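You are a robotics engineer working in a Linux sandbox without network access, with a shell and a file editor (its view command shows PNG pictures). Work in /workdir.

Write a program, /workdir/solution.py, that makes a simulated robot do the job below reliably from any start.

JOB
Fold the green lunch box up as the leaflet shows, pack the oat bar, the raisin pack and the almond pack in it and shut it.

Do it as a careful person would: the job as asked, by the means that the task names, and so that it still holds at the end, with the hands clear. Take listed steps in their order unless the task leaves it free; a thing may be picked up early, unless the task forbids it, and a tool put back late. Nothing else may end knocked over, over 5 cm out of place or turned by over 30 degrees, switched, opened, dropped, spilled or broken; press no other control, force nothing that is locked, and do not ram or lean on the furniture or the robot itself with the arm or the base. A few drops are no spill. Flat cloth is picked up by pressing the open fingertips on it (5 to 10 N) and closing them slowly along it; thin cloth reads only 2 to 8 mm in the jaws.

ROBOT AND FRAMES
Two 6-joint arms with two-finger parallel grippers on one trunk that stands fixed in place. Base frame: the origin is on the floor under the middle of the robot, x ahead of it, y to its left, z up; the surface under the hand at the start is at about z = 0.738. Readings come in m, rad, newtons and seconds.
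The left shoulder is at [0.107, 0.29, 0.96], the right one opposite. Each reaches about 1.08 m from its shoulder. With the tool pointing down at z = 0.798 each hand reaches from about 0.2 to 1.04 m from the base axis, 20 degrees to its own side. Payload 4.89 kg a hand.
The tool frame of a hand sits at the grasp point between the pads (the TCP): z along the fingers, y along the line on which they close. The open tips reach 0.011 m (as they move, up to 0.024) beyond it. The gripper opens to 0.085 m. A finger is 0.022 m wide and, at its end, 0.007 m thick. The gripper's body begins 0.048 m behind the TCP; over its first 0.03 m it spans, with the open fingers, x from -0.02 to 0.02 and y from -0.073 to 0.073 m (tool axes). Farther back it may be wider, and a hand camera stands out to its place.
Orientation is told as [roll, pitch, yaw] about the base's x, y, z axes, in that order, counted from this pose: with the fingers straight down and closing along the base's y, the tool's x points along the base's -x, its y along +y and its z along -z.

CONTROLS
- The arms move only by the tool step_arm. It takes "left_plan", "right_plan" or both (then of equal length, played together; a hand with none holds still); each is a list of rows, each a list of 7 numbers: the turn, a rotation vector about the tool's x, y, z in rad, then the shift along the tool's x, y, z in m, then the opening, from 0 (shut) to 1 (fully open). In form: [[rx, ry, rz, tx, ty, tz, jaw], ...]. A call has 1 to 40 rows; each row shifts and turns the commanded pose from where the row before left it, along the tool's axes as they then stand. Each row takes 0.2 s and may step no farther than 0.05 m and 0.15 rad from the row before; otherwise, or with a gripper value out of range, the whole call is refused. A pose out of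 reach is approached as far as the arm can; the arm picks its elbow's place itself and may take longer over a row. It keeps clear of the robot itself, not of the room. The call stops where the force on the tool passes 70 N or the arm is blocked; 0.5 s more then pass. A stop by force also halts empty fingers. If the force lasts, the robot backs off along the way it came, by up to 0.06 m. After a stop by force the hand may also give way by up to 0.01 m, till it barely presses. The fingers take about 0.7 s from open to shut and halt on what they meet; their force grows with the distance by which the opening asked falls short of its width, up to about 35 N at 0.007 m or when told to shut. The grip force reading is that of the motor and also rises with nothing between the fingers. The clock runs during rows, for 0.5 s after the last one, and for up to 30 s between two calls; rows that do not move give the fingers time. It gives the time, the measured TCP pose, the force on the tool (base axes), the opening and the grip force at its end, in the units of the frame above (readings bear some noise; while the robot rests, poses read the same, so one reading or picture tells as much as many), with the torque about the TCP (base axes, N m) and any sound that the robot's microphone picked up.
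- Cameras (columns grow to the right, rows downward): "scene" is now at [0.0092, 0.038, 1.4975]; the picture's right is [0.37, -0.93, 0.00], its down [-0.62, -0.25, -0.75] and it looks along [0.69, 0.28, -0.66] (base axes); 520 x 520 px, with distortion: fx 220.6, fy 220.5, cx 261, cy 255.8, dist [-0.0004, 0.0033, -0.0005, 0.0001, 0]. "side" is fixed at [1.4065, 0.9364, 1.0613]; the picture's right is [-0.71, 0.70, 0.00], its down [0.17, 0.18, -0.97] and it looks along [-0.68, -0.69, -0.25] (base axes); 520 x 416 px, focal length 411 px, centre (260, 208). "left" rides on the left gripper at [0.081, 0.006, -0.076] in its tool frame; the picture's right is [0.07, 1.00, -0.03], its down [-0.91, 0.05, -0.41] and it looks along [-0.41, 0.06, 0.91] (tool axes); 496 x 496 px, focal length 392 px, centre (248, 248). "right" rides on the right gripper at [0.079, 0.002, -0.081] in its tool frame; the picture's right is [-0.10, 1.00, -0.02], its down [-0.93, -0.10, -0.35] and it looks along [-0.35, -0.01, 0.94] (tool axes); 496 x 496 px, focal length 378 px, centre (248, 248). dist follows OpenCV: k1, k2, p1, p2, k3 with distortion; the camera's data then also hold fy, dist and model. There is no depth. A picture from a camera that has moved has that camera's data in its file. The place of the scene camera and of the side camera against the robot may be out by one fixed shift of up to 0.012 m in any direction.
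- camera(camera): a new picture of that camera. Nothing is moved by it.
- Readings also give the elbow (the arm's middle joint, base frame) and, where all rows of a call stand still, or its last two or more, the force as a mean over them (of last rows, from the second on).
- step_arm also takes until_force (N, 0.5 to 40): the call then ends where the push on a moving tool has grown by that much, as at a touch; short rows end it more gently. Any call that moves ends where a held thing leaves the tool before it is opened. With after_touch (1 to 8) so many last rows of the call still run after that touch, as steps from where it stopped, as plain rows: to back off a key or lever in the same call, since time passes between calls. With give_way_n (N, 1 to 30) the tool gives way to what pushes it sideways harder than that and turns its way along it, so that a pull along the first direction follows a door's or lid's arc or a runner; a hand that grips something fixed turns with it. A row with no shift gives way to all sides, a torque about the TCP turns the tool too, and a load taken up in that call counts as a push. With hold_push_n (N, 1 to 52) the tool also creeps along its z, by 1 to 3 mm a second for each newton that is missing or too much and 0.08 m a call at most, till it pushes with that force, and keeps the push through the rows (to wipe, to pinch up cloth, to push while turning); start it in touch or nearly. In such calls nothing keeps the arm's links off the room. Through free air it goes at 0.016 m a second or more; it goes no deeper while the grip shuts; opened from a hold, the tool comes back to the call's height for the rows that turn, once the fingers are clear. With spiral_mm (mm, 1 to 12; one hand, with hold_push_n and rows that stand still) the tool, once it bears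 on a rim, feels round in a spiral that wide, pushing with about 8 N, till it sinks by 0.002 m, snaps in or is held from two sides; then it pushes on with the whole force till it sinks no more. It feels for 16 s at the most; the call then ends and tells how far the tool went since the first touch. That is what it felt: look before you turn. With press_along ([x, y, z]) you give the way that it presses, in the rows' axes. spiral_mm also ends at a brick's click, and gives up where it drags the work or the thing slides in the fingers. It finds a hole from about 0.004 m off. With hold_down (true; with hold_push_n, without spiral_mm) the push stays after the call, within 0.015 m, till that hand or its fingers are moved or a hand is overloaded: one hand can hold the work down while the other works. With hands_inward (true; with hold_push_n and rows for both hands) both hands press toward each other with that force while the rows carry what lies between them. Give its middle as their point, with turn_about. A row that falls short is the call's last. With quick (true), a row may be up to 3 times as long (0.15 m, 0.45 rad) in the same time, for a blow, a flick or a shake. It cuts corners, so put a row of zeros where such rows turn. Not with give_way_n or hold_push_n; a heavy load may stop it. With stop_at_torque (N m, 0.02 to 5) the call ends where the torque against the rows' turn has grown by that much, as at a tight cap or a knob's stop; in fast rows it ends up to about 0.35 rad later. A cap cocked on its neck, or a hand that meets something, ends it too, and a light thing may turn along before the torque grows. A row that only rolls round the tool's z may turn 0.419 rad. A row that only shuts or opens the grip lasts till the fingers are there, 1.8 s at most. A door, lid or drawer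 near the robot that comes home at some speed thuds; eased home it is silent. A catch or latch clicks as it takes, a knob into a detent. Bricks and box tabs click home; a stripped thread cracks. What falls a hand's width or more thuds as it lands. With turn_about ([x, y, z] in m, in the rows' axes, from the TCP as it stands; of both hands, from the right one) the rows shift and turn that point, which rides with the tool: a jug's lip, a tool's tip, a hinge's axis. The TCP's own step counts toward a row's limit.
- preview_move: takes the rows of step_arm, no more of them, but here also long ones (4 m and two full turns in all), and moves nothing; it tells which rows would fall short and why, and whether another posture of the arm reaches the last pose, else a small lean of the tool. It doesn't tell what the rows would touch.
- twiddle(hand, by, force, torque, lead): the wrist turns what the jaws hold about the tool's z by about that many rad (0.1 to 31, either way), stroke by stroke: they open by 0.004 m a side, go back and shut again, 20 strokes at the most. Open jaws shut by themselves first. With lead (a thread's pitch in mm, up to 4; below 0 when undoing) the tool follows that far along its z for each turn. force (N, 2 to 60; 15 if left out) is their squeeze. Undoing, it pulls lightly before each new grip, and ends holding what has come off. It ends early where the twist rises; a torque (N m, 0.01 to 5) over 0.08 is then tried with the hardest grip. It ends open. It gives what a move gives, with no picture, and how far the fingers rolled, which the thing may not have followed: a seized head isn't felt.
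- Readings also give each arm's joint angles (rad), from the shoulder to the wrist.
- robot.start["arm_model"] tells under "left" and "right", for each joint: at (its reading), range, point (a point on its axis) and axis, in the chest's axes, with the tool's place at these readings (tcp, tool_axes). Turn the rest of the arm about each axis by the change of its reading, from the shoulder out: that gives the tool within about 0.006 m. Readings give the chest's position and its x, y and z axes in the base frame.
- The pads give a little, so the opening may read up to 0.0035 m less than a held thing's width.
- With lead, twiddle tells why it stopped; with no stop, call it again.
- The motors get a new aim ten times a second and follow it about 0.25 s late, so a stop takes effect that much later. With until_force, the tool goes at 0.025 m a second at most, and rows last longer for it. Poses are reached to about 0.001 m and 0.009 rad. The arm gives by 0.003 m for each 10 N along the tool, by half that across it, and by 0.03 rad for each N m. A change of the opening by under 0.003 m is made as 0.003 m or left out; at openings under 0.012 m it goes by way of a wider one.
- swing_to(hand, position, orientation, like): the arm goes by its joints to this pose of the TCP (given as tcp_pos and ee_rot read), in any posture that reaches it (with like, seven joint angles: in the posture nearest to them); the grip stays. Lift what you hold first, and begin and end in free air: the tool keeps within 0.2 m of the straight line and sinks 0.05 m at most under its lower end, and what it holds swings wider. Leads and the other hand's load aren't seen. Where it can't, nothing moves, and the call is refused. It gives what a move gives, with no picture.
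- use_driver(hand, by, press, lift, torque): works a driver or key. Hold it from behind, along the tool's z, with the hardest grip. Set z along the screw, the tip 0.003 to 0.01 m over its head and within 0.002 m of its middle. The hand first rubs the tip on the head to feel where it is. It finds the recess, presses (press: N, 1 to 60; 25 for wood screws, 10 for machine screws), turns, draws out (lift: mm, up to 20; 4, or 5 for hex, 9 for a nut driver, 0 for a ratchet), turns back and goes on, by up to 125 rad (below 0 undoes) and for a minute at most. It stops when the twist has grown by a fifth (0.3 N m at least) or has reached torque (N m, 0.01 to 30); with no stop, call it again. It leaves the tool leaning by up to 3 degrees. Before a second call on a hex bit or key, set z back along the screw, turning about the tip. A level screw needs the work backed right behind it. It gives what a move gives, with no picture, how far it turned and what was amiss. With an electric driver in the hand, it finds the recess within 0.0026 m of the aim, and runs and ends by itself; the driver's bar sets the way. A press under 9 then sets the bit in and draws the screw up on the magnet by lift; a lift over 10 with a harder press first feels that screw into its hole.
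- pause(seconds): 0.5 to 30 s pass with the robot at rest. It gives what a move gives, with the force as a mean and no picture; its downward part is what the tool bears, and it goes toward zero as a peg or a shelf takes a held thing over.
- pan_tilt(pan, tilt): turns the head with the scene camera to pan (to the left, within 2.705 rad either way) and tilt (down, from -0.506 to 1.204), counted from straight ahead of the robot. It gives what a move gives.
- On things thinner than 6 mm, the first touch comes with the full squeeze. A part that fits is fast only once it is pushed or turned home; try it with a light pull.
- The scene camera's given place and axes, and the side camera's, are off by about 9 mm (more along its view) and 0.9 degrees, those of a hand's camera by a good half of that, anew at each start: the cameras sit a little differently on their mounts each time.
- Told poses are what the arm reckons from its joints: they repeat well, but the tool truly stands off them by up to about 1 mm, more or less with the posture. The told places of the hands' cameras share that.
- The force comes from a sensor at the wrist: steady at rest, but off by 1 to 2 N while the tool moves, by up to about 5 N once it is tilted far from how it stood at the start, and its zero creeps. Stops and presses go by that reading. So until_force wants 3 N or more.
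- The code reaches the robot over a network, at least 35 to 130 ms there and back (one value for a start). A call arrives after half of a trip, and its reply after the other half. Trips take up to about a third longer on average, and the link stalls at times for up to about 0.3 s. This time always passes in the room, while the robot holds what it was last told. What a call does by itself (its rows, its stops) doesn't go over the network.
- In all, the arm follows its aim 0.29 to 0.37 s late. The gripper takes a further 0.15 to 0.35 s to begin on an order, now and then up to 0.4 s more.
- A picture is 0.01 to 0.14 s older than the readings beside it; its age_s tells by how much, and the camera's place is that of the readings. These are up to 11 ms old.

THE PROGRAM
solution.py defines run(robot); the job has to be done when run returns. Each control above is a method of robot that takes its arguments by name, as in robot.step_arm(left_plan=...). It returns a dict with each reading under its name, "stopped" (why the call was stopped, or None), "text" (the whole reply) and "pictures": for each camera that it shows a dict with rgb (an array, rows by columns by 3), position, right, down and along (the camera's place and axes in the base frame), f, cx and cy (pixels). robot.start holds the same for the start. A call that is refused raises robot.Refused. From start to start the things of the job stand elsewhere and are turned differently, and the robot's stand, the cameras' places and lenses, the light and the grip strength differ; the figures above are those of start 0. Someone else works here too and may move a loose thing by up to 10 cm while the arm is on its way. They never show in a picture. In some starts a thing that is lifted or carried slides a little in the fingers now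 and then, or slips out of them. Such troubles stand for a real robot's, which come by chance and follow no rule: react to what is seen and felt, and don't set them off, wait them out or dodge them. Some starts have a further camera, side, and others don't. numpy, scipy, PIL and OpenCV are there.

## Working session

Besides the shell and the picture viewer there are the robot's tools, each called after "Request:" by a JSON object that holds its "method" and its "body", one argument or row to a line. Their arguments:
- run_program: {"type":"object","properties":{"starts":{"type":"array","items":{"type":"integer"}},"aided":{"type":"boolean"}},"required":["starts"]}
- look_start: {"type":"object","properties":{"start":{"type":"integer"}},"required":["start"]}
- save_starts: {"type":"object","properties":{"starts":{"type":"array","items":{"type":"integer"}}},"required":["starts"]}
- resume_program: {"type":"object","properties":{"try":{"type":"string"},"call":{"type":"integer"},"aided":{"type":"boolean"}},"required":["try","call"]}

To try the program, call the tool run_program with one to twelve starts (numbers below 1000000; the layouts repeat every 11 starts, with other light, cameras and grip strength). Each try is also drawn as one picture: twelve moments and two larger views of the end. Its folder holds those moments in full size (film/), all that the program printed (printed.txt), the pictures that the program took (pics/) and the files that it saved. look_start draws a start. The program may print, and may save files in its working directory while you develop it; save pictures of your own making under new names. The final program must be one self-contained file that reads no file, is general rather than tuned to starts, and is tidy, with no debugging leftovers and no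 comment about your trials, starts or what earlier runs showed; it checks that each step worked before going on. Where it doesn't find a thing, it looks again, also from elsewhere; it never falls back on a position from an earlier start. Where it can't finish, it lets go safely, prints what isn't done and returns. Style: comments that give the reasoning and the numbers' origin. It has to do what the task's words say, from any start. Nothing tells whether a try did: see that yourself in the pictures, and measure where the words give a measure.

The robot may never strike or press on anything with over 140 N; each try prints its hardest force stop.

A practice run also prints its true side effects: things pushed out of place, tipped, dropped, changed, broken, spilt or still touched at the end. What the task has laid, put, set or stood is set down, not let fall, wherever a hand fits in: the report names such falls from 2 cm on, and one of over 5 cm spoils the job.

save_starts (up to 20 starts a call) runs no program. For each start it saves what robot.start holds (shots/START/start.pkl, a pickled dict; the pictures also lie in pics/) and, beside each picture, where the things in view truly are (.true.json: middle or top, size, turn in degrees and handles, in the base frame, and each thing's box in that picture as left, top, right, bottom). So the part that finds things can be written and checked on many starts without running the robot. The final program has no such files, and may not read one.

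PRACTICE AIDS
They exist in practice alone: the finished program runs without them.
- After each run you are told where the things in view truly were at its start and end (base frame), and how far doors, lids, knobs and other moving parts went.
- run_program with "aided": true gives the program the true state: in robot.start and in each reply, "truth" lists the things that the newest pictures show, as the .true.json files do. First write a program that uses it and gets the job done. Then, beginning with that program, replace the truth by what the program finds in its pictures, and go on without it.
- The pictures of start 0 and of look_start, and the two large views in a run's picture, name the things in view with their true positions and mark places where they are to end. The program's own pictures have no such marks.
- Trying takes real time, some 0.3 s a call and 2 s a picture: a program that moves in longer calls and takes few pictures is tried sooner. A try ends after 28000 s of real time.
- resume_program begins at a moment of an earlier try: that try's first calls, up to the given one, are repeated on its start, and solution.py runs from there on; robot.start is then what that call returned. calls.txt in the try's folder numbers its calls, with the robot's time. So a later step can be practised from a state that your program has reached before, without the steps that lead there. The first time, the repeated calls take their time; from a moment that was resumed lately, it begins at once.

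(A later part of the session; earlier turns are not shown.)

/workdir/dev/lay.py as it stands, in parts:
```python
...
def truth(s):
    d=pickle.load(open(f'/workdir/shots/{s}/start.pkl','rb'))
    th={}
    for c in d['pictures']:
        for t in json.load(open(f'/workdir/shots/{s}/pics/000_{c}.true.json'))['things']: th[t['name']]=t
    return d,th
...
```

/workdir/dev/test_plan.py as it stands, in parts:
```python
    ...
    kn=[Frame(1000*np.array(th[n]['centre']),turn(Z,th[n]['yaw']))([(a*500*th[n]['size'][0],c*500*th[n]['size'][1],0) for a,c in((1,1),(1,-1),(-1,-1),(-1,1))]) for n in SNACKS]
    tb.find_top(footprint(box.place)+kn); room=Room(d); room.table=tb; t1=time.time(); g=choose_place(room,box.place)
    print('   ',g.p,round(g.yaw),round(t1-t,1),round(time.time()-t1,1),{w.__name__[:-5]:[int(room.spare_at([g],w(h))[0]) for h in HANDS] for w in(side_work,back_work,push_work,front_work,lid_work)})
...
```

```bash
cd /workdir && cat dev/survey_exp.py dev/lay.py dev/mont.py; cat dev/xlib.py
```

```text
import pickle
def run(robot):
    A=Arms(robot); out=[]
    def cf(p): return Frame(1000*np.array(p['position']),np.column_stack([p['right'],p['down'],p['along']]))
    mount={h:A.pose(h).inverse()@cf(robot.start['pictures'][n]) for h,n in HANDS.items()}
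    for m in mount.values(): m.R=Rotation.from_matrix(m.R).as_matrix()
    z=738; rest=lambda h:tip([420,-h*350,z+400],Z,-X,OPEN)
    def view(h,eye,tgt,side=-X):
        eye=np.array(eye,float); A.move(h,[(Frame(eye,axes(tgt-eye,np.cross(-side,tgt-eye)))@mount[h].inverse()).opened(OPEN)]*3,step=45)
        r=robot.camera(camera=HANDS[h]); out.append((h,r['pictures'][HANDS[h]],r.get('truth')))
    for h in HANDS: A.move(h,[A.aim[h].above(z+400),rest(h)],step=45)
    for h in HANDS:
        for x,y in((470,330),(390,240),(480,160),(400,70)): view(h,[x,-h*y,z+540],np.array([x+120,-h*y,z]))
        A.move(h,[rest(h)],step=45)
    pickle.dump(out,open('survey.pkl','wb'))
import json,pickle,numpy as np,os
def truth(s):
    d=pickle.load(open(f'/workdir/shots/{s}/start.pkl','rb'))
    th={}
    for c in d['pictures']:
        for t in json.load(open(f'/workdir/shots/{s}/pics/000_{c}.true.json'))['things']: th[t['name']]=t
    return d,th
if __name__=='__main__':
  for s in sorted(map(int,os.listdir('/workdir/shots')),key=lambda s:(s%11,s)):
    d,th=truth(s); b=th['green lunch box']; a=np.radians(b['yaw']); R=np.array([[np.cos(a),np.sin(a)],[-np.sin(a),np.cos(a)]])
    o=f"{s} {b['centre']} {b['yaw']} {b['size'][0]}"
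    for n,t in th.items():
        if 'size' in t and not n.startswith('green'):
            c=np.array(t['centre'][:2]); l=R@(c-b['centre'][:2]); r=min(np.hypot(c[0]-.06,c[1]-y) for y in(.42,-.42))
            o+=f" | {n[:7]} {l[0]:.2f},{l[1]:.2f} r{r:.2f}"
    print(o)
import sys,cv2,numpy as np
# usage: mont.py out ncols scale files...
out,n,sc=sys.argv[1],int(sys.argv[2]),float(sys.argv[3])
ims=[cv2.imread(f) for f in sys.argv[4:]]
H=max(i.shape[0] for i in ims);W=max(i.shape[1] for i in ims)
o=[]
for i,f in zip(ims,sys.argv[4:]):
    i=cv2.copyMakeBorder(i,0,H-i.shape[0],0,W-i.shape[1],0)
    i=cv2.resize(i,None,fx=sc,fy=sc,interpolation=cv2.INTER_CUBIC if sc>1 else cv2.INTER_AREA)
    cv2.putText(i,f.split('/')[-1][:-4],(3,14),0,.5,(0,255,255),1); o.append(i)
while len(o)%n:o.append(o[0]*0)
cv2.imwrite(out,np.vstack([np.hstack(o[i:i+n]) for i in range(0,len(o),n)]))
import numpy as np, pickle
from scipy.spatial.transform import Rotation as Rot
R0=np.diag([-1.,1,-1])
def Rof(e): return Rot.from_euler('xyz',e).as_matrix()@R0
def eul(R): return Rot.from_matrix(R@R0.T).as_euler('xyz')
def rot(a,t):
    a=np.asarray(a,float); a=a/np.linalg.norm(a); K=np.array([[0,-a[2],a[1]],[a[2],0,-a[0]],[-a[1],a[0],0]])
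    return np.eye(3)+np.sin(t)*K+(1-np.cos(t))*K@K
J=[0,1,3,4,5,6]
class Arm:
    def __init__(s,st,h):
        m=st['arm_model'][h]; c=np.array(st['chest position'])
        s.at=np.array(m['at'])[J]; s.rng=np.array(m['range'])[J]; s.pt=np.array(m['point'])[J]+c; s.ax=np.array(m['axis'])[J]
        s.tcp=np.array(m['tcp'])+c; s.R=np.array(m['tool_axes']).T
    def fk(s,q):
        R=np.eye(3);t=np.zeros(3);P=[];A=[]
        for i in range(6):
            P.append(R@s.pt[i]+t);A.append(R@s.ax[i])
            r=rot(s.ax[i],q[i]-s.at[i]); t=t+R@(s.pt[i]-r@s.pt[i]); R=R@r
        return R@s.tcp+t,R@s.R,np.array(P),np.array(A)
    def ik(s,p,R,q=None,n=100):
        q=s.at.copy() if q is None else np.array(q,float)
        for _ in range(n):
            p0,R1,P,A=s.fk(q); e=np.r_[p-p0,0.3*Rot.from_matrix(R@R1.T).as_rotvec()]
            if np.linalg.norm(e)<1e-5:break
            Jm=np.vstack([np.cross(A,p0-P).T,0.3*A.T]); d=Jm.T@np.linalg.solve(Jm@Jm.T+1e-4*np.eye(6),e)
            d*=min(1,.3/np.abs(d).max()); q=np.clip(q+d,s.rng[:,0],s.rng[:,1])
        return q,np.linalg.norm(e)
np.set_printoptions(precision=1,suppress=True,linewidth=200)
LOG=[]
def log(*a):
    open('log.txt','a').write(' '.join(str(x) for x in a)+'\n')
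def unit(v): v=np.array(v,float); return v/np.linalg.norm(v)
def frame(z,x):
    z=unit(z); x=np.array(x,float); x=unit(x-z*(x@z)); return np.array([x,np.cross(z,x),z]).T
def Rz(a): return rot([0,0,1],a)
rad=np.radians
class X:
    def __init__(s,robot):
        s.rb=robot; s.r=robot.start; s.T={}; s.cmd={}; s.jaw={}
        s.note(s.r)
        if 'left_tcp_pos' not in s.r: s.r=robot.pause(seconds=.5); s.note(s.r)
        for h in('left','right'): s.sync(h); s.jaw[h]=min(1,max(0,s.r[h+'_gripper_width']/.085)); s.jaw[h]*=s.jaw[h]>.03
    def note(s,r):
        t=r.get('truth')
        if isinstance(t,dict): t=t['things']
        s.new=[x['name'] for x in t or []]
        for x in t or []: s.T[x['name']]=x
    def pose(s,h): return np.array(s.r[h+'_tcp_pos']),Rof(s.r[h+'_ee_rot'])
    def sync(s,h): s.cmd[h]=s.pose(h)
    def cam(s,*cs):
        n=set()
        for c in cs: r=s.rb.camera(camera=c); s.note(r); n|=set(s.new)
        s.new=n; return r['pictures'][c]
    def box(s):
        b=s.T['green lunch box']; s.o=np.array([*b['centre'][:2],b['foot_top_z'][0]]); s.B=Rz(rad(b['yaw']))
    def W(s,p): return s.o+s.B@(np.array(p,float)/1000)
    def L(s,p): return s.B.T@(np.array(p)-s.o)*1000
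    def state(s,tag=''):
        b=s.T['green lunch box']
        log(tag,'t',s.r['time'],b['centre'],b['yaw'],b['tilt'],' '.join(''.join(w[0] for w in n[16:].split())+'=%.0f'%s.T[n]['now'] for n in sorted(s.new) if 'now' in s.T[n]))
    def hs(s,h,tag=''):
        log('  ',tag,h,s.L(s.pose(h)[0]),'cmd',s.L(s.cmd[h][0]),'F',s.B.T@np.array(s.r[h+'_force']),'w',s.r[h+'_gripper_width'])
    def swing(s,h,p,R):
        s.r=s.rb.swing_to(hand=h,position=list(p),orientation=list(eul(R))); s.note(s.r); s.cmd[h]=(np.array(p),R)
    def go(s,left=None,right=None,step=.03,turn=.14,**kw):
        "waypoints (p,R,jaw); lists of equal length move together"
        plan={h:(w if isinstance(w,list) else [w]) for h,w in(('left',left),('right',right)) if w is not None}
        rows={h:[] for h in plan}; cur={h:s.cmd[h] for h in plan}; jaw=dict(s.jaw)
        for k in range(max(map(len,plan.values()))):
            seg={}
            for h,w in plan.items():
                w=w[min(k,len(w)-1)]; p0,R0_=cur[h]; p=p0 if w[0] is None else np.array(w[0]); R=R0_ if w[1] is None else w[1]
                seg[h]=(p0,R0_,p-p0,Rot.from_matrix(R0_.T@R).as_rotvec(),jaw[h],w[2] if len(w)>2 else jaw[h]); cur[h]=(p,R); jaw[h]=seg[h][5]
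            n=int(max(max(np.ceil(np.linalg.norm(g[2])/step),np.ceil(np.linalg.norm(g[3])/turn),1) for g in seg.values()))
            for h,(p0,Ra,d,w,j0,j1) in seg.items():
                for i in range(1,n+1): rows[h].append((p0+d*i/n,Ra@Rot.from_rotvec(w*i/n).as_matrix(),j1))
        N=len(next(iter(rows.values())))
        a=0
        while a<N:
            arg={}
            for h in plan:
                p0,Ra=s.cmd[h]; o=[]
                for p,R,j in rows[h][a:a+40]:
                    o.append([*map(float,Rot.from_matrix(Ra.T@R).as_rotvec()),*map(float,Ra.T@(p-p0)),float(j)]); p0,Ra=p,R
                arg[h+'_plan']=o; s.cmd[h]=(p0,Ra); s.jaw[h]=j
            s.r=s.rb.step_arm(**arg,**kw); s.note(s.r)
            extra=[l for l in s.r['text'].split('\n') if not l.startswith(('left_','right_','chest','head','time','left joints','right joints'))]; extra=[l[:200] for l in extra]
            extra=[l for l in extra if 'as much as was asked' not in l and 'stops so far' not in l]
            if extra: log('   >>',s.r['time'],extra)
            if s.r['stopped'] or 'out of reach' in s.r['text']:
                for h in plan: s.sync(h)
                if 'held thing left' not in s.r['text']:
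                    if 'until_force' in kw: break
                    raise RuntimeError('stop')
                a+=int(s.r['text'].split('stopped in row ')[1].split()[0].strip(':'))-1
            else: a+=40
        return s.r
def drag(x,goal,yaw):
    x.box(); D=x.B@frame([0,0,-1],[0,-1,0])
    x.go(right=([0.45,-0.35,1.0],R0,0),left=(x.W([0,0,60]),D,1))
    for it in range(8):
        x.box(); x.state('drag'); D=x.B@frame([0,0,-1],[0,-1,0]); d=np.array(goal)-x.o[:2]; da=rad(yaw-x.T['green lunch box']['yaw'])
        m=np.linalg.norm(d)+abs(da)*.15
        if m<.008: break
        k=min(1,.15/m)
        x.go(left=(x.W([0,0,18]),D)); x.go(left=(x.W([0,0,6]),D),step=.005)
        x.go(left=(x.cmd['left'][0]+np.r_[d*k,0],Rz(da*k)@D),step=.02,turn=.08)
        x.go(left=(x.cmd['left'][0]+[0,0,.015],None))
    x.box()
def tip(x,p,z,xd,off=(0,0),jaw=0):
    R=x.B@frame(z,xd)
    return (x.W(p)-R@np.array([off[0],off[1],reach(jaw)])/1000,R,jaw)
def lean(az,deg):
    "tool z when the hand leans toward azimuth az by deg"
    return -np.array([np.sin(rad(deg))*np.cos(rad(az)),np.sin(rad(deg))*np.sin(rad(az)),np.cos(rad(deg))])

def reach(j): return np.sqrt(57.5**2-(37-(85.2-85*j)/2)**2)-33.1
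def ang(x,n):
    n='green lunch box '+n
    return x.T[n]['now'] if n in x.new else None
def press(x,h,px,py,az,ln,xaz,jaw=0,F=35,side=(0,0),high=130):
    z=lean(az,ln); xd=[np.cos(rad(xaz)),np.sin(rad(xaz)),0]; R=frame(z,xd)
    low=11*abs(R[2,0])+(6+42.6*jaw)*abs(R[2,1])
    P=lambda d:tip(x,np.array([px,py,3+low])-z*d,z,xd,(0,0),jaw)
    x.go(**{h:[P(high),P(12),P(6),P(1)]}); kw=dict(hold_push_n=F,press_along=list(-R[2]),hold_down=True)
    x.go(**{h:[(None,None)]*6},**kw); f=x.B.T@np.array(x.r[h+'_force'])
    d=x.B@np.r_[f[:2]+side,0]/5000
    x.go(**{h:[(x.cmd[h][0]+d,None)]*3},**kw); x.hs(h,('press',f))
def unpress(x,h,d=.13):
    x.hs(h,'still'); x.sync(h); p,R=x.pose(h); x.go(**{h:[(p+[0,0,.022],R)]*2},step=.012); x.sync(h); x.go(**{h:[(x.cmd[h][0]-R[:,2]*d,R)]})
def up(x,h,z):
    p=x.cmd[h][0].copy(); p[2]=x.W([0,0,z])[2]; x.go(**{h:(p,None)})
def padpose(x,hinge,az,xd,r,a,ln,t=0,dz=0,jaw=1):
    "tip edge of the outer finger's pad at radius r, angle a, t behind the mid-plane"
    o=np.array([np.cos(rad(az)),np.sin(rad(az)),0]); U=np.array([0,0,1.]); z=lean(az,ln)
    sy=np.sign(frame(z,xd)[:,1]@o); a=rad(a)
    p=np.r_[hinge,1.4+dz]+r*(o*np.cos(a)+U*np.sin(a))+t*(o*np.sin(a)-U*np.cos(a))
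    return tip(x,p,z,xd,(0,42.6*sy*jaw),jaw)
def bite(x,h,hinge,az,xd,L,pre,high=130,jaw=1,ln=4,deep=6):
    dz=0
    P=lambda r,a=0,l=ln,d=0:padpose(x,hinge,az,xd,r,a,l,1.4,d+dz,jaw)
    x.go(**{h:[P(L+7,d=high),P(L+7,d=8)]}); x.go(**{h:P(L+7,d=-6)},step=.002,until_force=3); dz=(x.pose(h)[0][2]-P(L+7)[0][2])*1000; log('table dz',round(dz,1))
    x.go(**{h:[P(L+7,d=-1.3),P(L-pre,d=-1.3),P(L-pre,d=-1.3),P(L-pre,d=-deep),P(L-pre,d=-deep)]},step=.003); x.hs(h,'deep')
    dz-=1
    return P
def arc(x,h,P,keys,stops,names,da=4):
    "keys: rows of (angle, radius, lean)"
    K=np.array(keys,float); Q=lambda a:P(np.interp(a,K[:,0],K[:,1]),a,np.interp(a,K[:,0],K[:,2]))
    for a0,a1 in zip(stops,stops[1:]):
        x.go(**{h:[Q(a) for a in np.linspace(a0,a1,2+int(abs(a1-a0)/da))]}); x.hs(h,(a1,[ang(x,n) for n in names]))
TIPV=np.array([(a,b*s,c) for a in(11,-11) for s in(1,-1) for b,c in((7,0),(13,-5))])
def against(x,p,n,z,xd):
    "shut fingertip laid against the face through p whose outward normal is n"
    n=np.array(n,float); return tip(x,np.array(p)+n*(-(TIPV@frame(z,xd).T@n)).max(),z,xd)
def face(hinge,az,r,a):
    o=np.array([np.cos(rad(az)),np.sin(rad(az)),0]); U=np.array([0,0,1.]); a=rad(a); n=o*np.sin(a)-U*np.cos(a)
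    return np.r_[hinge,1.4]+r*(o*np.cos(a)+U*np.sin(a))+1.4*n,n
def raise_edge(x,h,hinge,az,xd,L,names,high=100,end=20):
    P=bite(x,h,hinge,az,xd,L,5,high=high,jaw=.7,ln=5,deep=1.3)
    arc(x,h,P,[(0,L-5,5),(30,L-4.4,15),(62,L-4.4,20)],[0,62],names)
    x.go(**{h:[P(L-3,a,np.interp(a,[27,55],[end,20])) for a in(55,48,41,34,27)]+[P(L+6,27,end)]}); log('raised',[ang(x,n) for n in names])
def sweeper(x,hinge,az,xd,L,leans,jaw=.5,deep=12):
    def P(a,out=0,L=L):
        ln=np.interp(a,*leans); Lr=L(a) if callable(L) else L
        if a<90-ln:
            p,R,j=padpose(x,hinge,az,xd,Lr+out,a,ln,1.4,0,jaw); return p+R[:,2]*deep/1000,R,j
        return padpose(x,hinge,az,xd,Lr-deep+out,a,ln,1.4,0,jaw)
    return P
def sweep(x,h,P,stops,names,da=5):
    for a0,a1 in zip(stops,stops[1:]):
        x.go(**{h:[P(a) for a in np.linspace(a0,a1,2+int(abs(a1-a0)/da))]}); x.hs(h,(a1,[ang(x,n) for n in names]))
def dwell(x,t): x.r=x.rb.pause(seconds=t); x.note(x.r)
def earkey(sx,sy,e,w=80,r=37,v=15):
    w_,e_=rad(w),rad(e); u=np.array([0,sy*np.cos(w_),np.sin(w_)]); m=np.array([0,-sy*np.sin(w_),np.cos(w_)]); q=np.array([sx,0,0.])
    n=q*np.sin(e_)-m*np.cos(e_); p=np.array([sx*87.6,sy*54,1.4])+v*u+r*(q*np.cos(e_)+m*np.sin(e_))+1.4*n
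    K=np.array([(-25,1.15,.45),(0,1.15,.4),(45,1.1,-.1),(90,.7,-.4),(130,.4,-.5),(180,.3,-.5)] if sy>0 else [(-25,.3,-.6),(0,.3,-.6),(45,.45,-.45),(90,.5,-.2),(180,.35,0)])
    z=-unit([sx*np.interp(e,K[:,0],K[:,1]),np.interp(e,K[:,0],K[:,2]),1])
    return p,n,z,[0,-1,0]

def fold_ear(x,h,sx,sy,A=185,wait=0):
    N=[('left','right')[sx>0]+(' front ear',' back ear')[sy>0],('front wall','back wall')[sy>0]]
    P=lambda e:against(x,*earkey(sx,sy,e))
    p,R,j=P(-22); x.go(**{h:[(p-R[:,2]*.10+[0,0,.03],R,0),(p-R[:,2]*.06,R,0),P(-22)]})
    sweep(x,h,P,[-22,90,A],N,da=7)
    if wait: dwell(x,wait)
    sweep(x,h,P,[A,75],N,da=7); p,R,j=P(75); x.go(**{h:[(p-R[:,2]*.10,R,0)]})
def push_back(x,h,sx,a0,A,wait=0):
    P=lambda a:against(x,*face((sx*35,54),90,40,a),-unit([sx*.4,np.interp(a,[55,90,150],[1.2,.75,0]),1]),[sx,.6,0])
    p,R,j=P(a0); W=[(x.W([sx*210,40,160]),x.B@frame([0,0,-1],[sx,0,0]),0),(p+x.B@[sx*.16,.02,.04],R,0),(p+x.B@[sx*.13,.02,0],R,0),(p+x.B@[0,.02,0],R,0)]
    x.go(**{h:[(x.W([sx*210,40,max(160,x.L(x.cmd[h][0])[2])]),None,0)]+W}); N=['back wall','lid','right back ear']; sweep(x,h,P,[a0,A],N)
    if wait: dwell(x,wait)
    sweep(x,h,P,[A,a0],N); x.go(**{h:W[::-1]})
def pinch(x,h,sx):
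    P=lambda z,j,y=-54:tip(x,[sx*52,y,z],lean(90-90*sx,7),[sx,0,0],jaw=j)
    x.go(**{h:[P(150,.5,-75),P(70,.5,-66),P(28,.5,-66),P(28,.3,-60),P(28,.15),P(28,0),P(28,0),P(28,0)]}); x.hs(h,'pinch')
def unpinch(x,h,sx):
    x.go(**{h:[(None,None,.3)]*4}); up(x,h,170); x.go(**{h:(x.W([sx*200,-40,170]),x.B@frame([0,0,-1],[0,-1,0]))})
def side_up(x,h,sx):
    s=('left','right')[sx>0]; N=[s+n for n in(' outer wall',' wall top',' inner wall',' front ear',' back ear')]+['front wall','back wall']; az=90-90*sx
    raise_edge(x,h,(sx*149.3,0),az,[0,-1,0],57.2,N)
    P=sweeper(x,(sx*90.7,0),az,[0,-1,0],lambda a:np.interp(a,[10,40],[112,105]),([60,120],[20,20]),jaw=.6)
    x.go(**{h:[P(10,10)]}); sweep(x,h,P,[10,50],N); P=sweeper(x,(sx*90.7,0),az,[0,-1,0],105,([60,120],[20,28]),jaw=.25); sweep(x,h,P,[50,104,50],N); x.go(**{h:[P(50,15)]}); up(x,h,150)
def roll(x,h,sx):
    s=('left','right')[sx>0]; N=[s+n for n in(' outer wall',' wall top',' inner wall',' front ear',' back ear')]+['front wall','back wall']
    P=lambda xi,xo,z:tip(x,[sx*(xi+xo)/2,0,z],lean(-90,15),[0,-1,0],jaw=(xo-xi)/85)
    x.go(**{h:[P(185,233,125),P(185,233,75)]}); K=[(185,233,75),(150,198,82),(110,158,90),(66,114,86),(52,100,72),(48,96,58),(46,94,48),(48,93,38),(56,92.5,28),(64,92.2,22),(74,92.2,18),(80,92.2,18),(85,90,18)]
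    for a,b in zip(K,K[1:]):
        n=2+int(np.abs(np.subtract(a,b)).max()/(8 if a[0]>70 and a[2]>60 else 3))
        x.go(**{h:[P(*k) for k in np.linspace(a,b,n)]})
        if b[0]>70 and b[2]<30: x.hs(h,(b,[ang(x,n) for n in N]))
    x.go(**{h:[P(72,102,18)]*4}); up(x,h,130); x.state('rolled')

def seat(x,h,sx):
    s=('left','right')[sx>0]; N=[s+n for n in(' outer wall',' wall top',' inner wall')]
    P=lambda z:tip(x,[sx*85,-10,z],lean(-90,12),[0,-1,0],(11,0))
    x.go(**{h:[P(90),P(90),P(66)]})
    for z in(58,55,52,48): x.go(**{h:[P(z)]},step=.003); x.hs(h,(z,[ang(x,n) for n in N]))
    x.go(**{h:[P(120)]}); x.cam(h); x.state('seated')
def sidepinch(x,h,sx):
    P=lambda d,j:tip(x,np.array([sx*87.5,-26,40])-d*lean(-90,30),lean(-90,30),[0,-1,0],jaw=j)
    x.go(**{h:[P(120,.35),P(40,.35),P(0,.35),P(0,.05),P(0,.05),P(0,.05),P(0,.05)]}); x.hs(h,'pinch')
def unside(x,h,sx):
    p,R=x.cmd[h]; x.go(**{h:[(None,None,.35)]*4+[(p-R[:,2]*.08,R),(x.W([sx*220,-60,170]),x.B@frame([0,0,-1],[0,-1,0]))]})
def fold_wing(x,h,sx,A=175,wait=0):
    N=[('left','right')[sx>0]+' lid wing','lid','tuck flap']
    def P(e):
        w=rad(np.interp(e,[0,60,150,175],[97,102,88,80])); e_=rad(e); u=np.array([0,np.cos(w),np.sin(w)]); m=np.array([0,-np.sin(w),np.cos(w)]); q=np.array([sx,0,0.])
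        n=q*np.sin(e_)-m*np.cos(e_); p=np.array([sx*79.8,54,56.4])+55*u+36*(q*np.cos(e_)+m*np.sin(e_))+1.4*n
        return against(x,p,n,-unit([sx*np.interp(e,[45,150],[1,.55]),np.interp(e,[0,60,150],[.5,-.2,-.6]),1]),[0,-1,0])
    p,R,j=P(-30); x.go(**{h:[(p-R[:,2]*.09,R,0),P(-30)]}); sweep(x,h,P,[-30,A],N,da=7); wait and dwell(x,wait); sweep(x,h,P,[A,55],N,da=7); p,R,j=P(55); x.go(**{h:[(p-R[:,2]*.09,R,0)]})
def lidpt(l,s=104.6,f=0,t=0,off=0):
    d=lambda a:np.array([0,-np.sin(rad(a)),np.cos(rad(a))])
    return np.array([0,54,56.4])+s*d(l)+t*d(l+f)+off*d(l+f-90)
def fold_flap(x,h,sx):
    N=['lid','tuck flap']; o=np.array([sx*25,0,0]); T=lambda p,ln,off=0:tip(x,o+p,lean(-90,ln),[0,-1,0],(off,0))
    x.go(**{h:[T([sx*130,20,230],0),T([0,75,240],0),T([0,75,185],0),T([0,-25,185],0)]},step=.015); x.hs(h,('under',[ang(x,n) for n in N]))
    K=[(24,24,0),(19,36,12),(12,52,18),(4,75,18),(0,100,18)]
    for a,b in zip(K,K[1:]): x.go(**{h:[T(lidpt(l,104.6,f,49.4),ln) for l,f,ln in np.linspace(a,b,5)]}); x.hs(h,(b,[ang(x,n) for n in N]))
    K=[(0,108,18),(-8,135,18),(-18,145,10),(-5,120,10),(0,55,0)]
    for a,b in zip(K,K[1:]): x.go(**{h:[T(lidpt(l,104.6,f,38,1.4),ln,-11) for l,f,ln in np.linspace(a,b,7)]}); x.hs(h,(b,[ang(x,n) for n in N]))
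    up(x,h,260); x.cam('scene','side'); x.state('flap')
def cage(x,l,f,x0,s1=36,s2=36,out=0,wide=0,dz=0):
    a,b=lidpt(l,104.6,f,s1,1.4),lidpt(l,104.6-s2,0,0,1.4); y=unit(b-a); z=np.array([0,y[2],-y[1]]); b=b+y*wide
    return tip(x,(a+b)/2+[x0,0,dz]-z*out,z,[np.sign(x0),0,0],jaw=np.linalg.norm(b-a)/85)
def wallhold(x,h,sx,F=22):
    z=lean(90-90*sx,25); xd=[sx,0,0]; P=lambda d:tip(x,[sx*92.1,0,57.8+d],z,xd,(-4,0),.8)
    x.go(**{h:[tip(x,[sx*170,0,130],z,xd,jaw=.8),tip(x,[sx*120,0,85],z,xd,jaw=.8),P(8),P(1)]}); R=P(0)[1]
    x.go(**{h:[(None,None)]*6},hold_push_n=F,press_along=list(-R[2]),hold_down=True); x.hs(h,'wallhold')
def tuck(x,h,sx,w=50):
    N=['lid','tuck flap','left lid wing','right lid wing']; xd=[sx,0,0]; sy=np.sign(frame([0,0,-1],xd)[1,1])
    G=lambda p,ln,w=w:tip(x,p,lean(-90,ln),xd,(0,sy*w/2),w/85)
    on=lambda l,s2:lidpt(l,104.6-s2,0,0,1.4)+0
    on=lambda l,s2:lidpt(l,104.6-s2,0,0,1.4)
    x.go(**{h:[(x.W([sx*220,-60,260]),None),G([0,78,215],0,85),G([0,78,140],0,85)]})
    x.go(**{h:[G(on(l,25),np.interp(l,[15,45],[0,-22]),85) for l in np.linspace(-10,45,14)]+[G(on(45,25),-22,k) for k in(78,71,64,57,w,w,w)]}); x.hs(h,[ang(x,n) for n in N]); x.state()
    def C(l,f,t):
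        a=lidpt(l,104.6,f,t,1.4); s=np.arange(5,90,.1); s2=s[np.argmin([abs(np.linalg.norm(on(l,k)-a)-w) for k in s])]; b=on(l,s2)
        return G(b,np.degrees(np.arctan2(b[2]-a[2],b[1]-a[1])))
    K=[(45,45,28),(50,112,36),(62,112,32),(72,106,24)]
    for a,b in zip(K,K[1:]): x.go(**{h:[C(*k) for k in np.linspace(a,b,10)]}); x.hs(h,(b,[ang(x,n) for n in N]))
    x.cam('scene','side'); x.state()
    x.go(**{h:G([0,-25,72],8)},step=.005); x.hs(h,[ang(x,n) for n in N])
    for zz in(65,60,58,56,54): x.go(**{h:G([0,-28,zz],5)},step=.003); x.hs(h,(zz,[ang(x,n) for n in N]))
    x.go(**{h:G([0,-28,80],5)},step=.003); x.hs(h,('up',[ang(x,n) for n in N])); up(x,h,200)
```

View /workdir/start0/pics/000_scene.png

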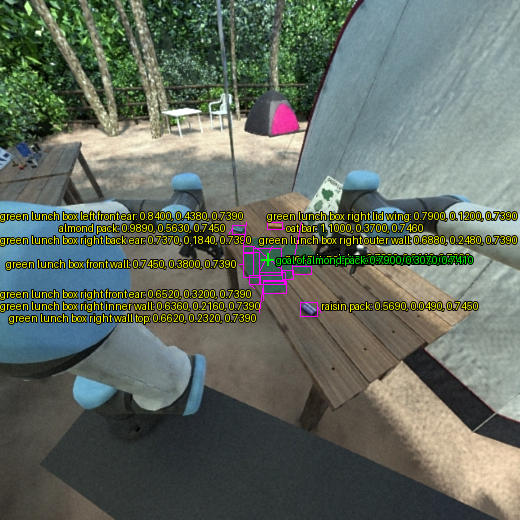

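```bash
cd /workdir && sed -i 's/t1=time.time(); g=choose_place(room,box.place)/t1=time.time()\n    try: g=choose_place(room,box.place)\n    except Setback as e: print(e); g=box.place/' dev/test_plan.py && python3 dev/test_plan.py runs/034_*/survey.pkl; python3 dev/lay.py | awk '$1<11'
```

```text
1 [729.2 367.2 738. ] -156.00000000000003 [0.736, 0.367, 0.738] -155.0 0.2
    [515.  30. 736.] -90 0.5 0.9 {'side': [56, 104], 'back': [61, 34], 'push': [82, 61], 'front': [229, 271], 'lid': [205, 172]}
14 [ 753.2 -320.8  738. ] -4.000000000000019 [0.76, -0.322, 0.737] -3.0 0.2
    [ 515. -270.  736.] -40 0.5 1.0 {'side': [-16, 43], 'back': [9, 24], 'push': [-55, 22], 'front': [51, 141], 'lid': [54, 149]}
26 [729.2 383.2 738. ] -140.0 [0.739, 0.381, 0.739] -141.0 0.2
    [530.  60. 737.] -110 0.5 0.9 {'side': [95, 138], 'back': [22, 40], 'push': [16, 47], 'front': [189, 310], 'lid': [191, 168]}
8 [753.2 359.2 738. ] -144.00000000000003 [0.769, 0.359, 0.732] -143.0 0.2
the blank can't be slid to a free place
    [753.2 359.2 731. ] -144 0.5 0.8 {'side': [-198, -116], 'back': [-43, -154], 'push': [-190, -55], 'front': [-35, -148], 'lid': [-23, -154]}
9 [785.2 167.2 738. ] -156.00000000000003 [0.783, 0.165, 0.736] -157.0 0.2
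    [ 575. -120.  735.] -60 0.5 0.9 {'side': [194, 37], 'back': [56, 5], 'push': [124, -44], 'front': [214, 196], 'lid': [114, 180]}
0 [0.788, 0.311, 0.739] -148.0 0.181 | oat bar -0.30,0.12 r1.04 | raisin  0.32,0.11 r0.63 | almond  -0.30,-0.11 r0.94
1 [0.736, 0.367, 0.738] -155.0 0.181 | oat bar -0.28,-0.23 r0.88 | raisin  -0.27,-0.00 r0.92 | almond  0.37,0.10 r0.49
2 [0.748, -0.289, 0.735] 14.0 0.181 | oat bar -0.22,0.12 r0.49 | raisin  0.26,-0.11 r0.97 | almond  -0.27,0.03 r0.43 | leaflet 0.30,0.31 r0.97
3 [0.76, -0.322, 0.737] -3.0 0.181 | oat bar -0.20,0.27 r0.64 | raisin  -0.28,0.17 r0.52 | almond  0.36,-0.04 r1.06 | leaflet 0.08,0.45 r0.86
4 [0.739, 0.381, 0.739] -141.0 0.181 | oat bar 0.25,0.12 r0.63 | raisin  -0.35,0.13 r1.04 | almond  -0.21,-0.09 r0.80
5 [0.795, 0.272, 0.738] -157.0 0.181 | oat bar -0.28,-0.13 r0.95 | raisin  -0.29,0.05 r1.02 | almond  0.31,0.08 r0.59
6 [0.747, 0.312, 0.736] -113.0 0.181 | oat bar 0.29,0.05 r0.74 | raisin  -0.18,0.32 r1.06 | almond  -0.32,0.05 r0.87
7 [0.779, 0.307, 0.749] -112.0 0.181 | oat bar -0.24,0.16 r0.96 | raisin  0.43,0.07 r0.69 | almond  -0.18,0.23 r1.00
8 [0.769, 0.359, 0.732] -143.0 0.181 | oat bar 0.27,0.15 r0.67 | raisin  -0.27,0.10 r0.99 | almond  -0.25,-0.18 r0.84 | bagged  0.37,0.43 r0.71
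9 [0.783, 0.165, 0.736] -157.0 0.181 | oat bar -0.21,0.11 r1.00 | raisin  0.28,0.06 r0.65 | almond  -0.29,-0.04 r0.98
10 [0.734, 0.398, 0.741] -106.0 0.181 | oat bar -0.23,0.11 r0.86 | raisin  -0.20,0.34 r1.06 | almond  0.36,-0.05 r0.63
```

View /tmp/o.png

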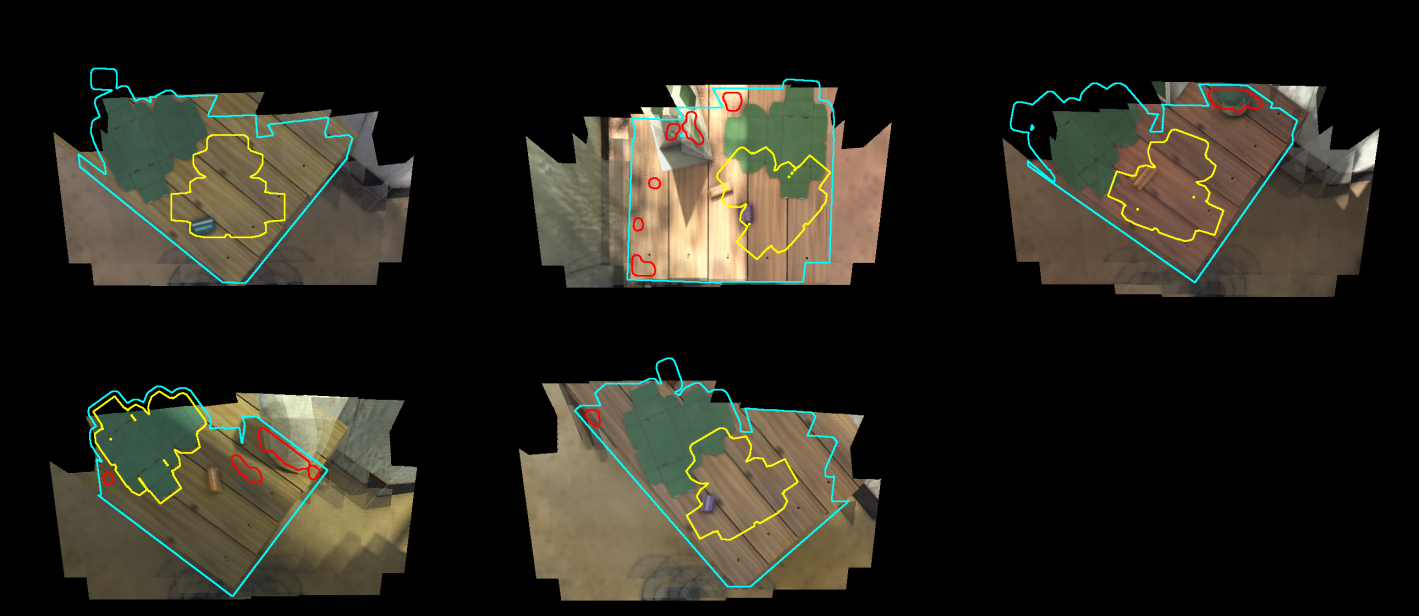

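```bash
cd /workdir && python3 - <<'E'
import sys; sys.path.insert(0,'dev')
from lay import *
for s in sorted(map(int,os.listdir('shots')),key=lambda s:(s%11,s)):
    d,th=truth(s); o=''
    for n,t in th.items():
        if not n.startswith(('green','oat','raisin','almond','goal')):
            o+=f" | {n} {t.get('centre')} {t.get('size')} {t.get('yaw')}"
    if o: print(s%11,s,o)
print(json.load(open('shots/8/pics/000_scene.true.json'))['things'][0])
E
```

```text
2 2  | leaflet [0.969, 0.084, 0.866] [0.42, 0.193, 0.265] -9.0
2 13  | leaflet [0.969, 0.084, 0.866] [0.42, 0.193, 0.265] -9.0
2 24  | leaflet [0.969, 0.084, 0.866] [0.42, 0.193, 0.265] -9.0
3 3  | leaflet [0.868, 0.122, 0.868] [0.42, 0.193, 0.265] 13.0
3 14  | leaflet [0.868, 0.122, 0.868] [0.42, 0.193, 0.265] 13.0
3 25  | leaflet [0.868, 0.122, 0.868] [0.42, 0.193, 0.265] 13.0
3 36  | leaflet [0.868, 0.122, 0.868] [0.42, 0.193, 0.265] 13.0
3 47  | leaflet [0.868, 0.122, 0.868] [0.42, 0.193, 0.265] 13.0
3 58  | leaflet [0.868, 0.122, 0.868] [0.42, 0.193, 0.265] 13.0
3 69  | leaflet [0.868, 0.122, 0.868] [0.42, 0.193, 0.265] 13.0
3 80  | leaflet [0.868, 0.122, 0.868] [0.42, 0.193, 0.265] 13.0
3 91  | leaflet [0.868, 0.122, 0.868] [0.42, 0.193, 0.265] 13.0
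4 26  | gas cartridge [0.879, -0.204, 0.788] [0.108, 0.108, 0.101] -83.0
8 8  | bagged loaf [0.736, -0.21, 0.894] [0.171, 0.156, 0.327] -115.0
8 19  | bagged loaf [0.736, -0.21, 0.894] [0.171, 0.156, 0.327] -115.0
8 30  | bagged loaf [0.736, -0.21, 0.894] [0.171, 0.156, 0.327] -115.0
8 41  | bagged loaf [0.736, -0.21, 0.894] [0.171, 0.156, 0.327] -115.0
8 52  | bagged loaf [0.736, -0.21, 0.894] [0.171, 0.156, 0.327] -115.0
8 63  | bagged loaf [0.736, -0.21, 0.894] [0.171, 0.156, 0.327] -115.0
8 74  | bagged loaf [0.736, -0.21, 0.894] [0.171, 0.156, 0.327] -115.0
8 85  | bagged loaf [0.736, -0.21, 0.894] [0.171, 0.156, 0.327] -115.0
{'name': 'green lunch box', 'centre': [0.769, 0.359, 0.732], 'size': [0.181, 0.108, 0.003], 'yaw': -143.0, 'tilt': 0, 'foot_top_z': [0.731, 0.734], 'box': [220, 256, 250, 284]}
```

```bash
cd /workdir && python3 - <<'E'
import cv2,numpy as np,os
S=[0,1,2,3,4,5,6,7,8,9,10,19,30,41,13,24,25,36,15,37,16,17,18,20]
o=[]
for s in S:
    i=cv2.imread(f'shots/{s}/pics/000_scene.png')[130:400,40:480]; cv2.putText(i,f'{s} ({s%11})',(5,20),0,.7,(0,255,255),2); o.append(i)
cv2.imwrite('/tmp/o.png',np.vstack([np.hstack(o[i:i+4]) for i in range(0,len(o),4)]))
E
```

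```text
(no output)
```

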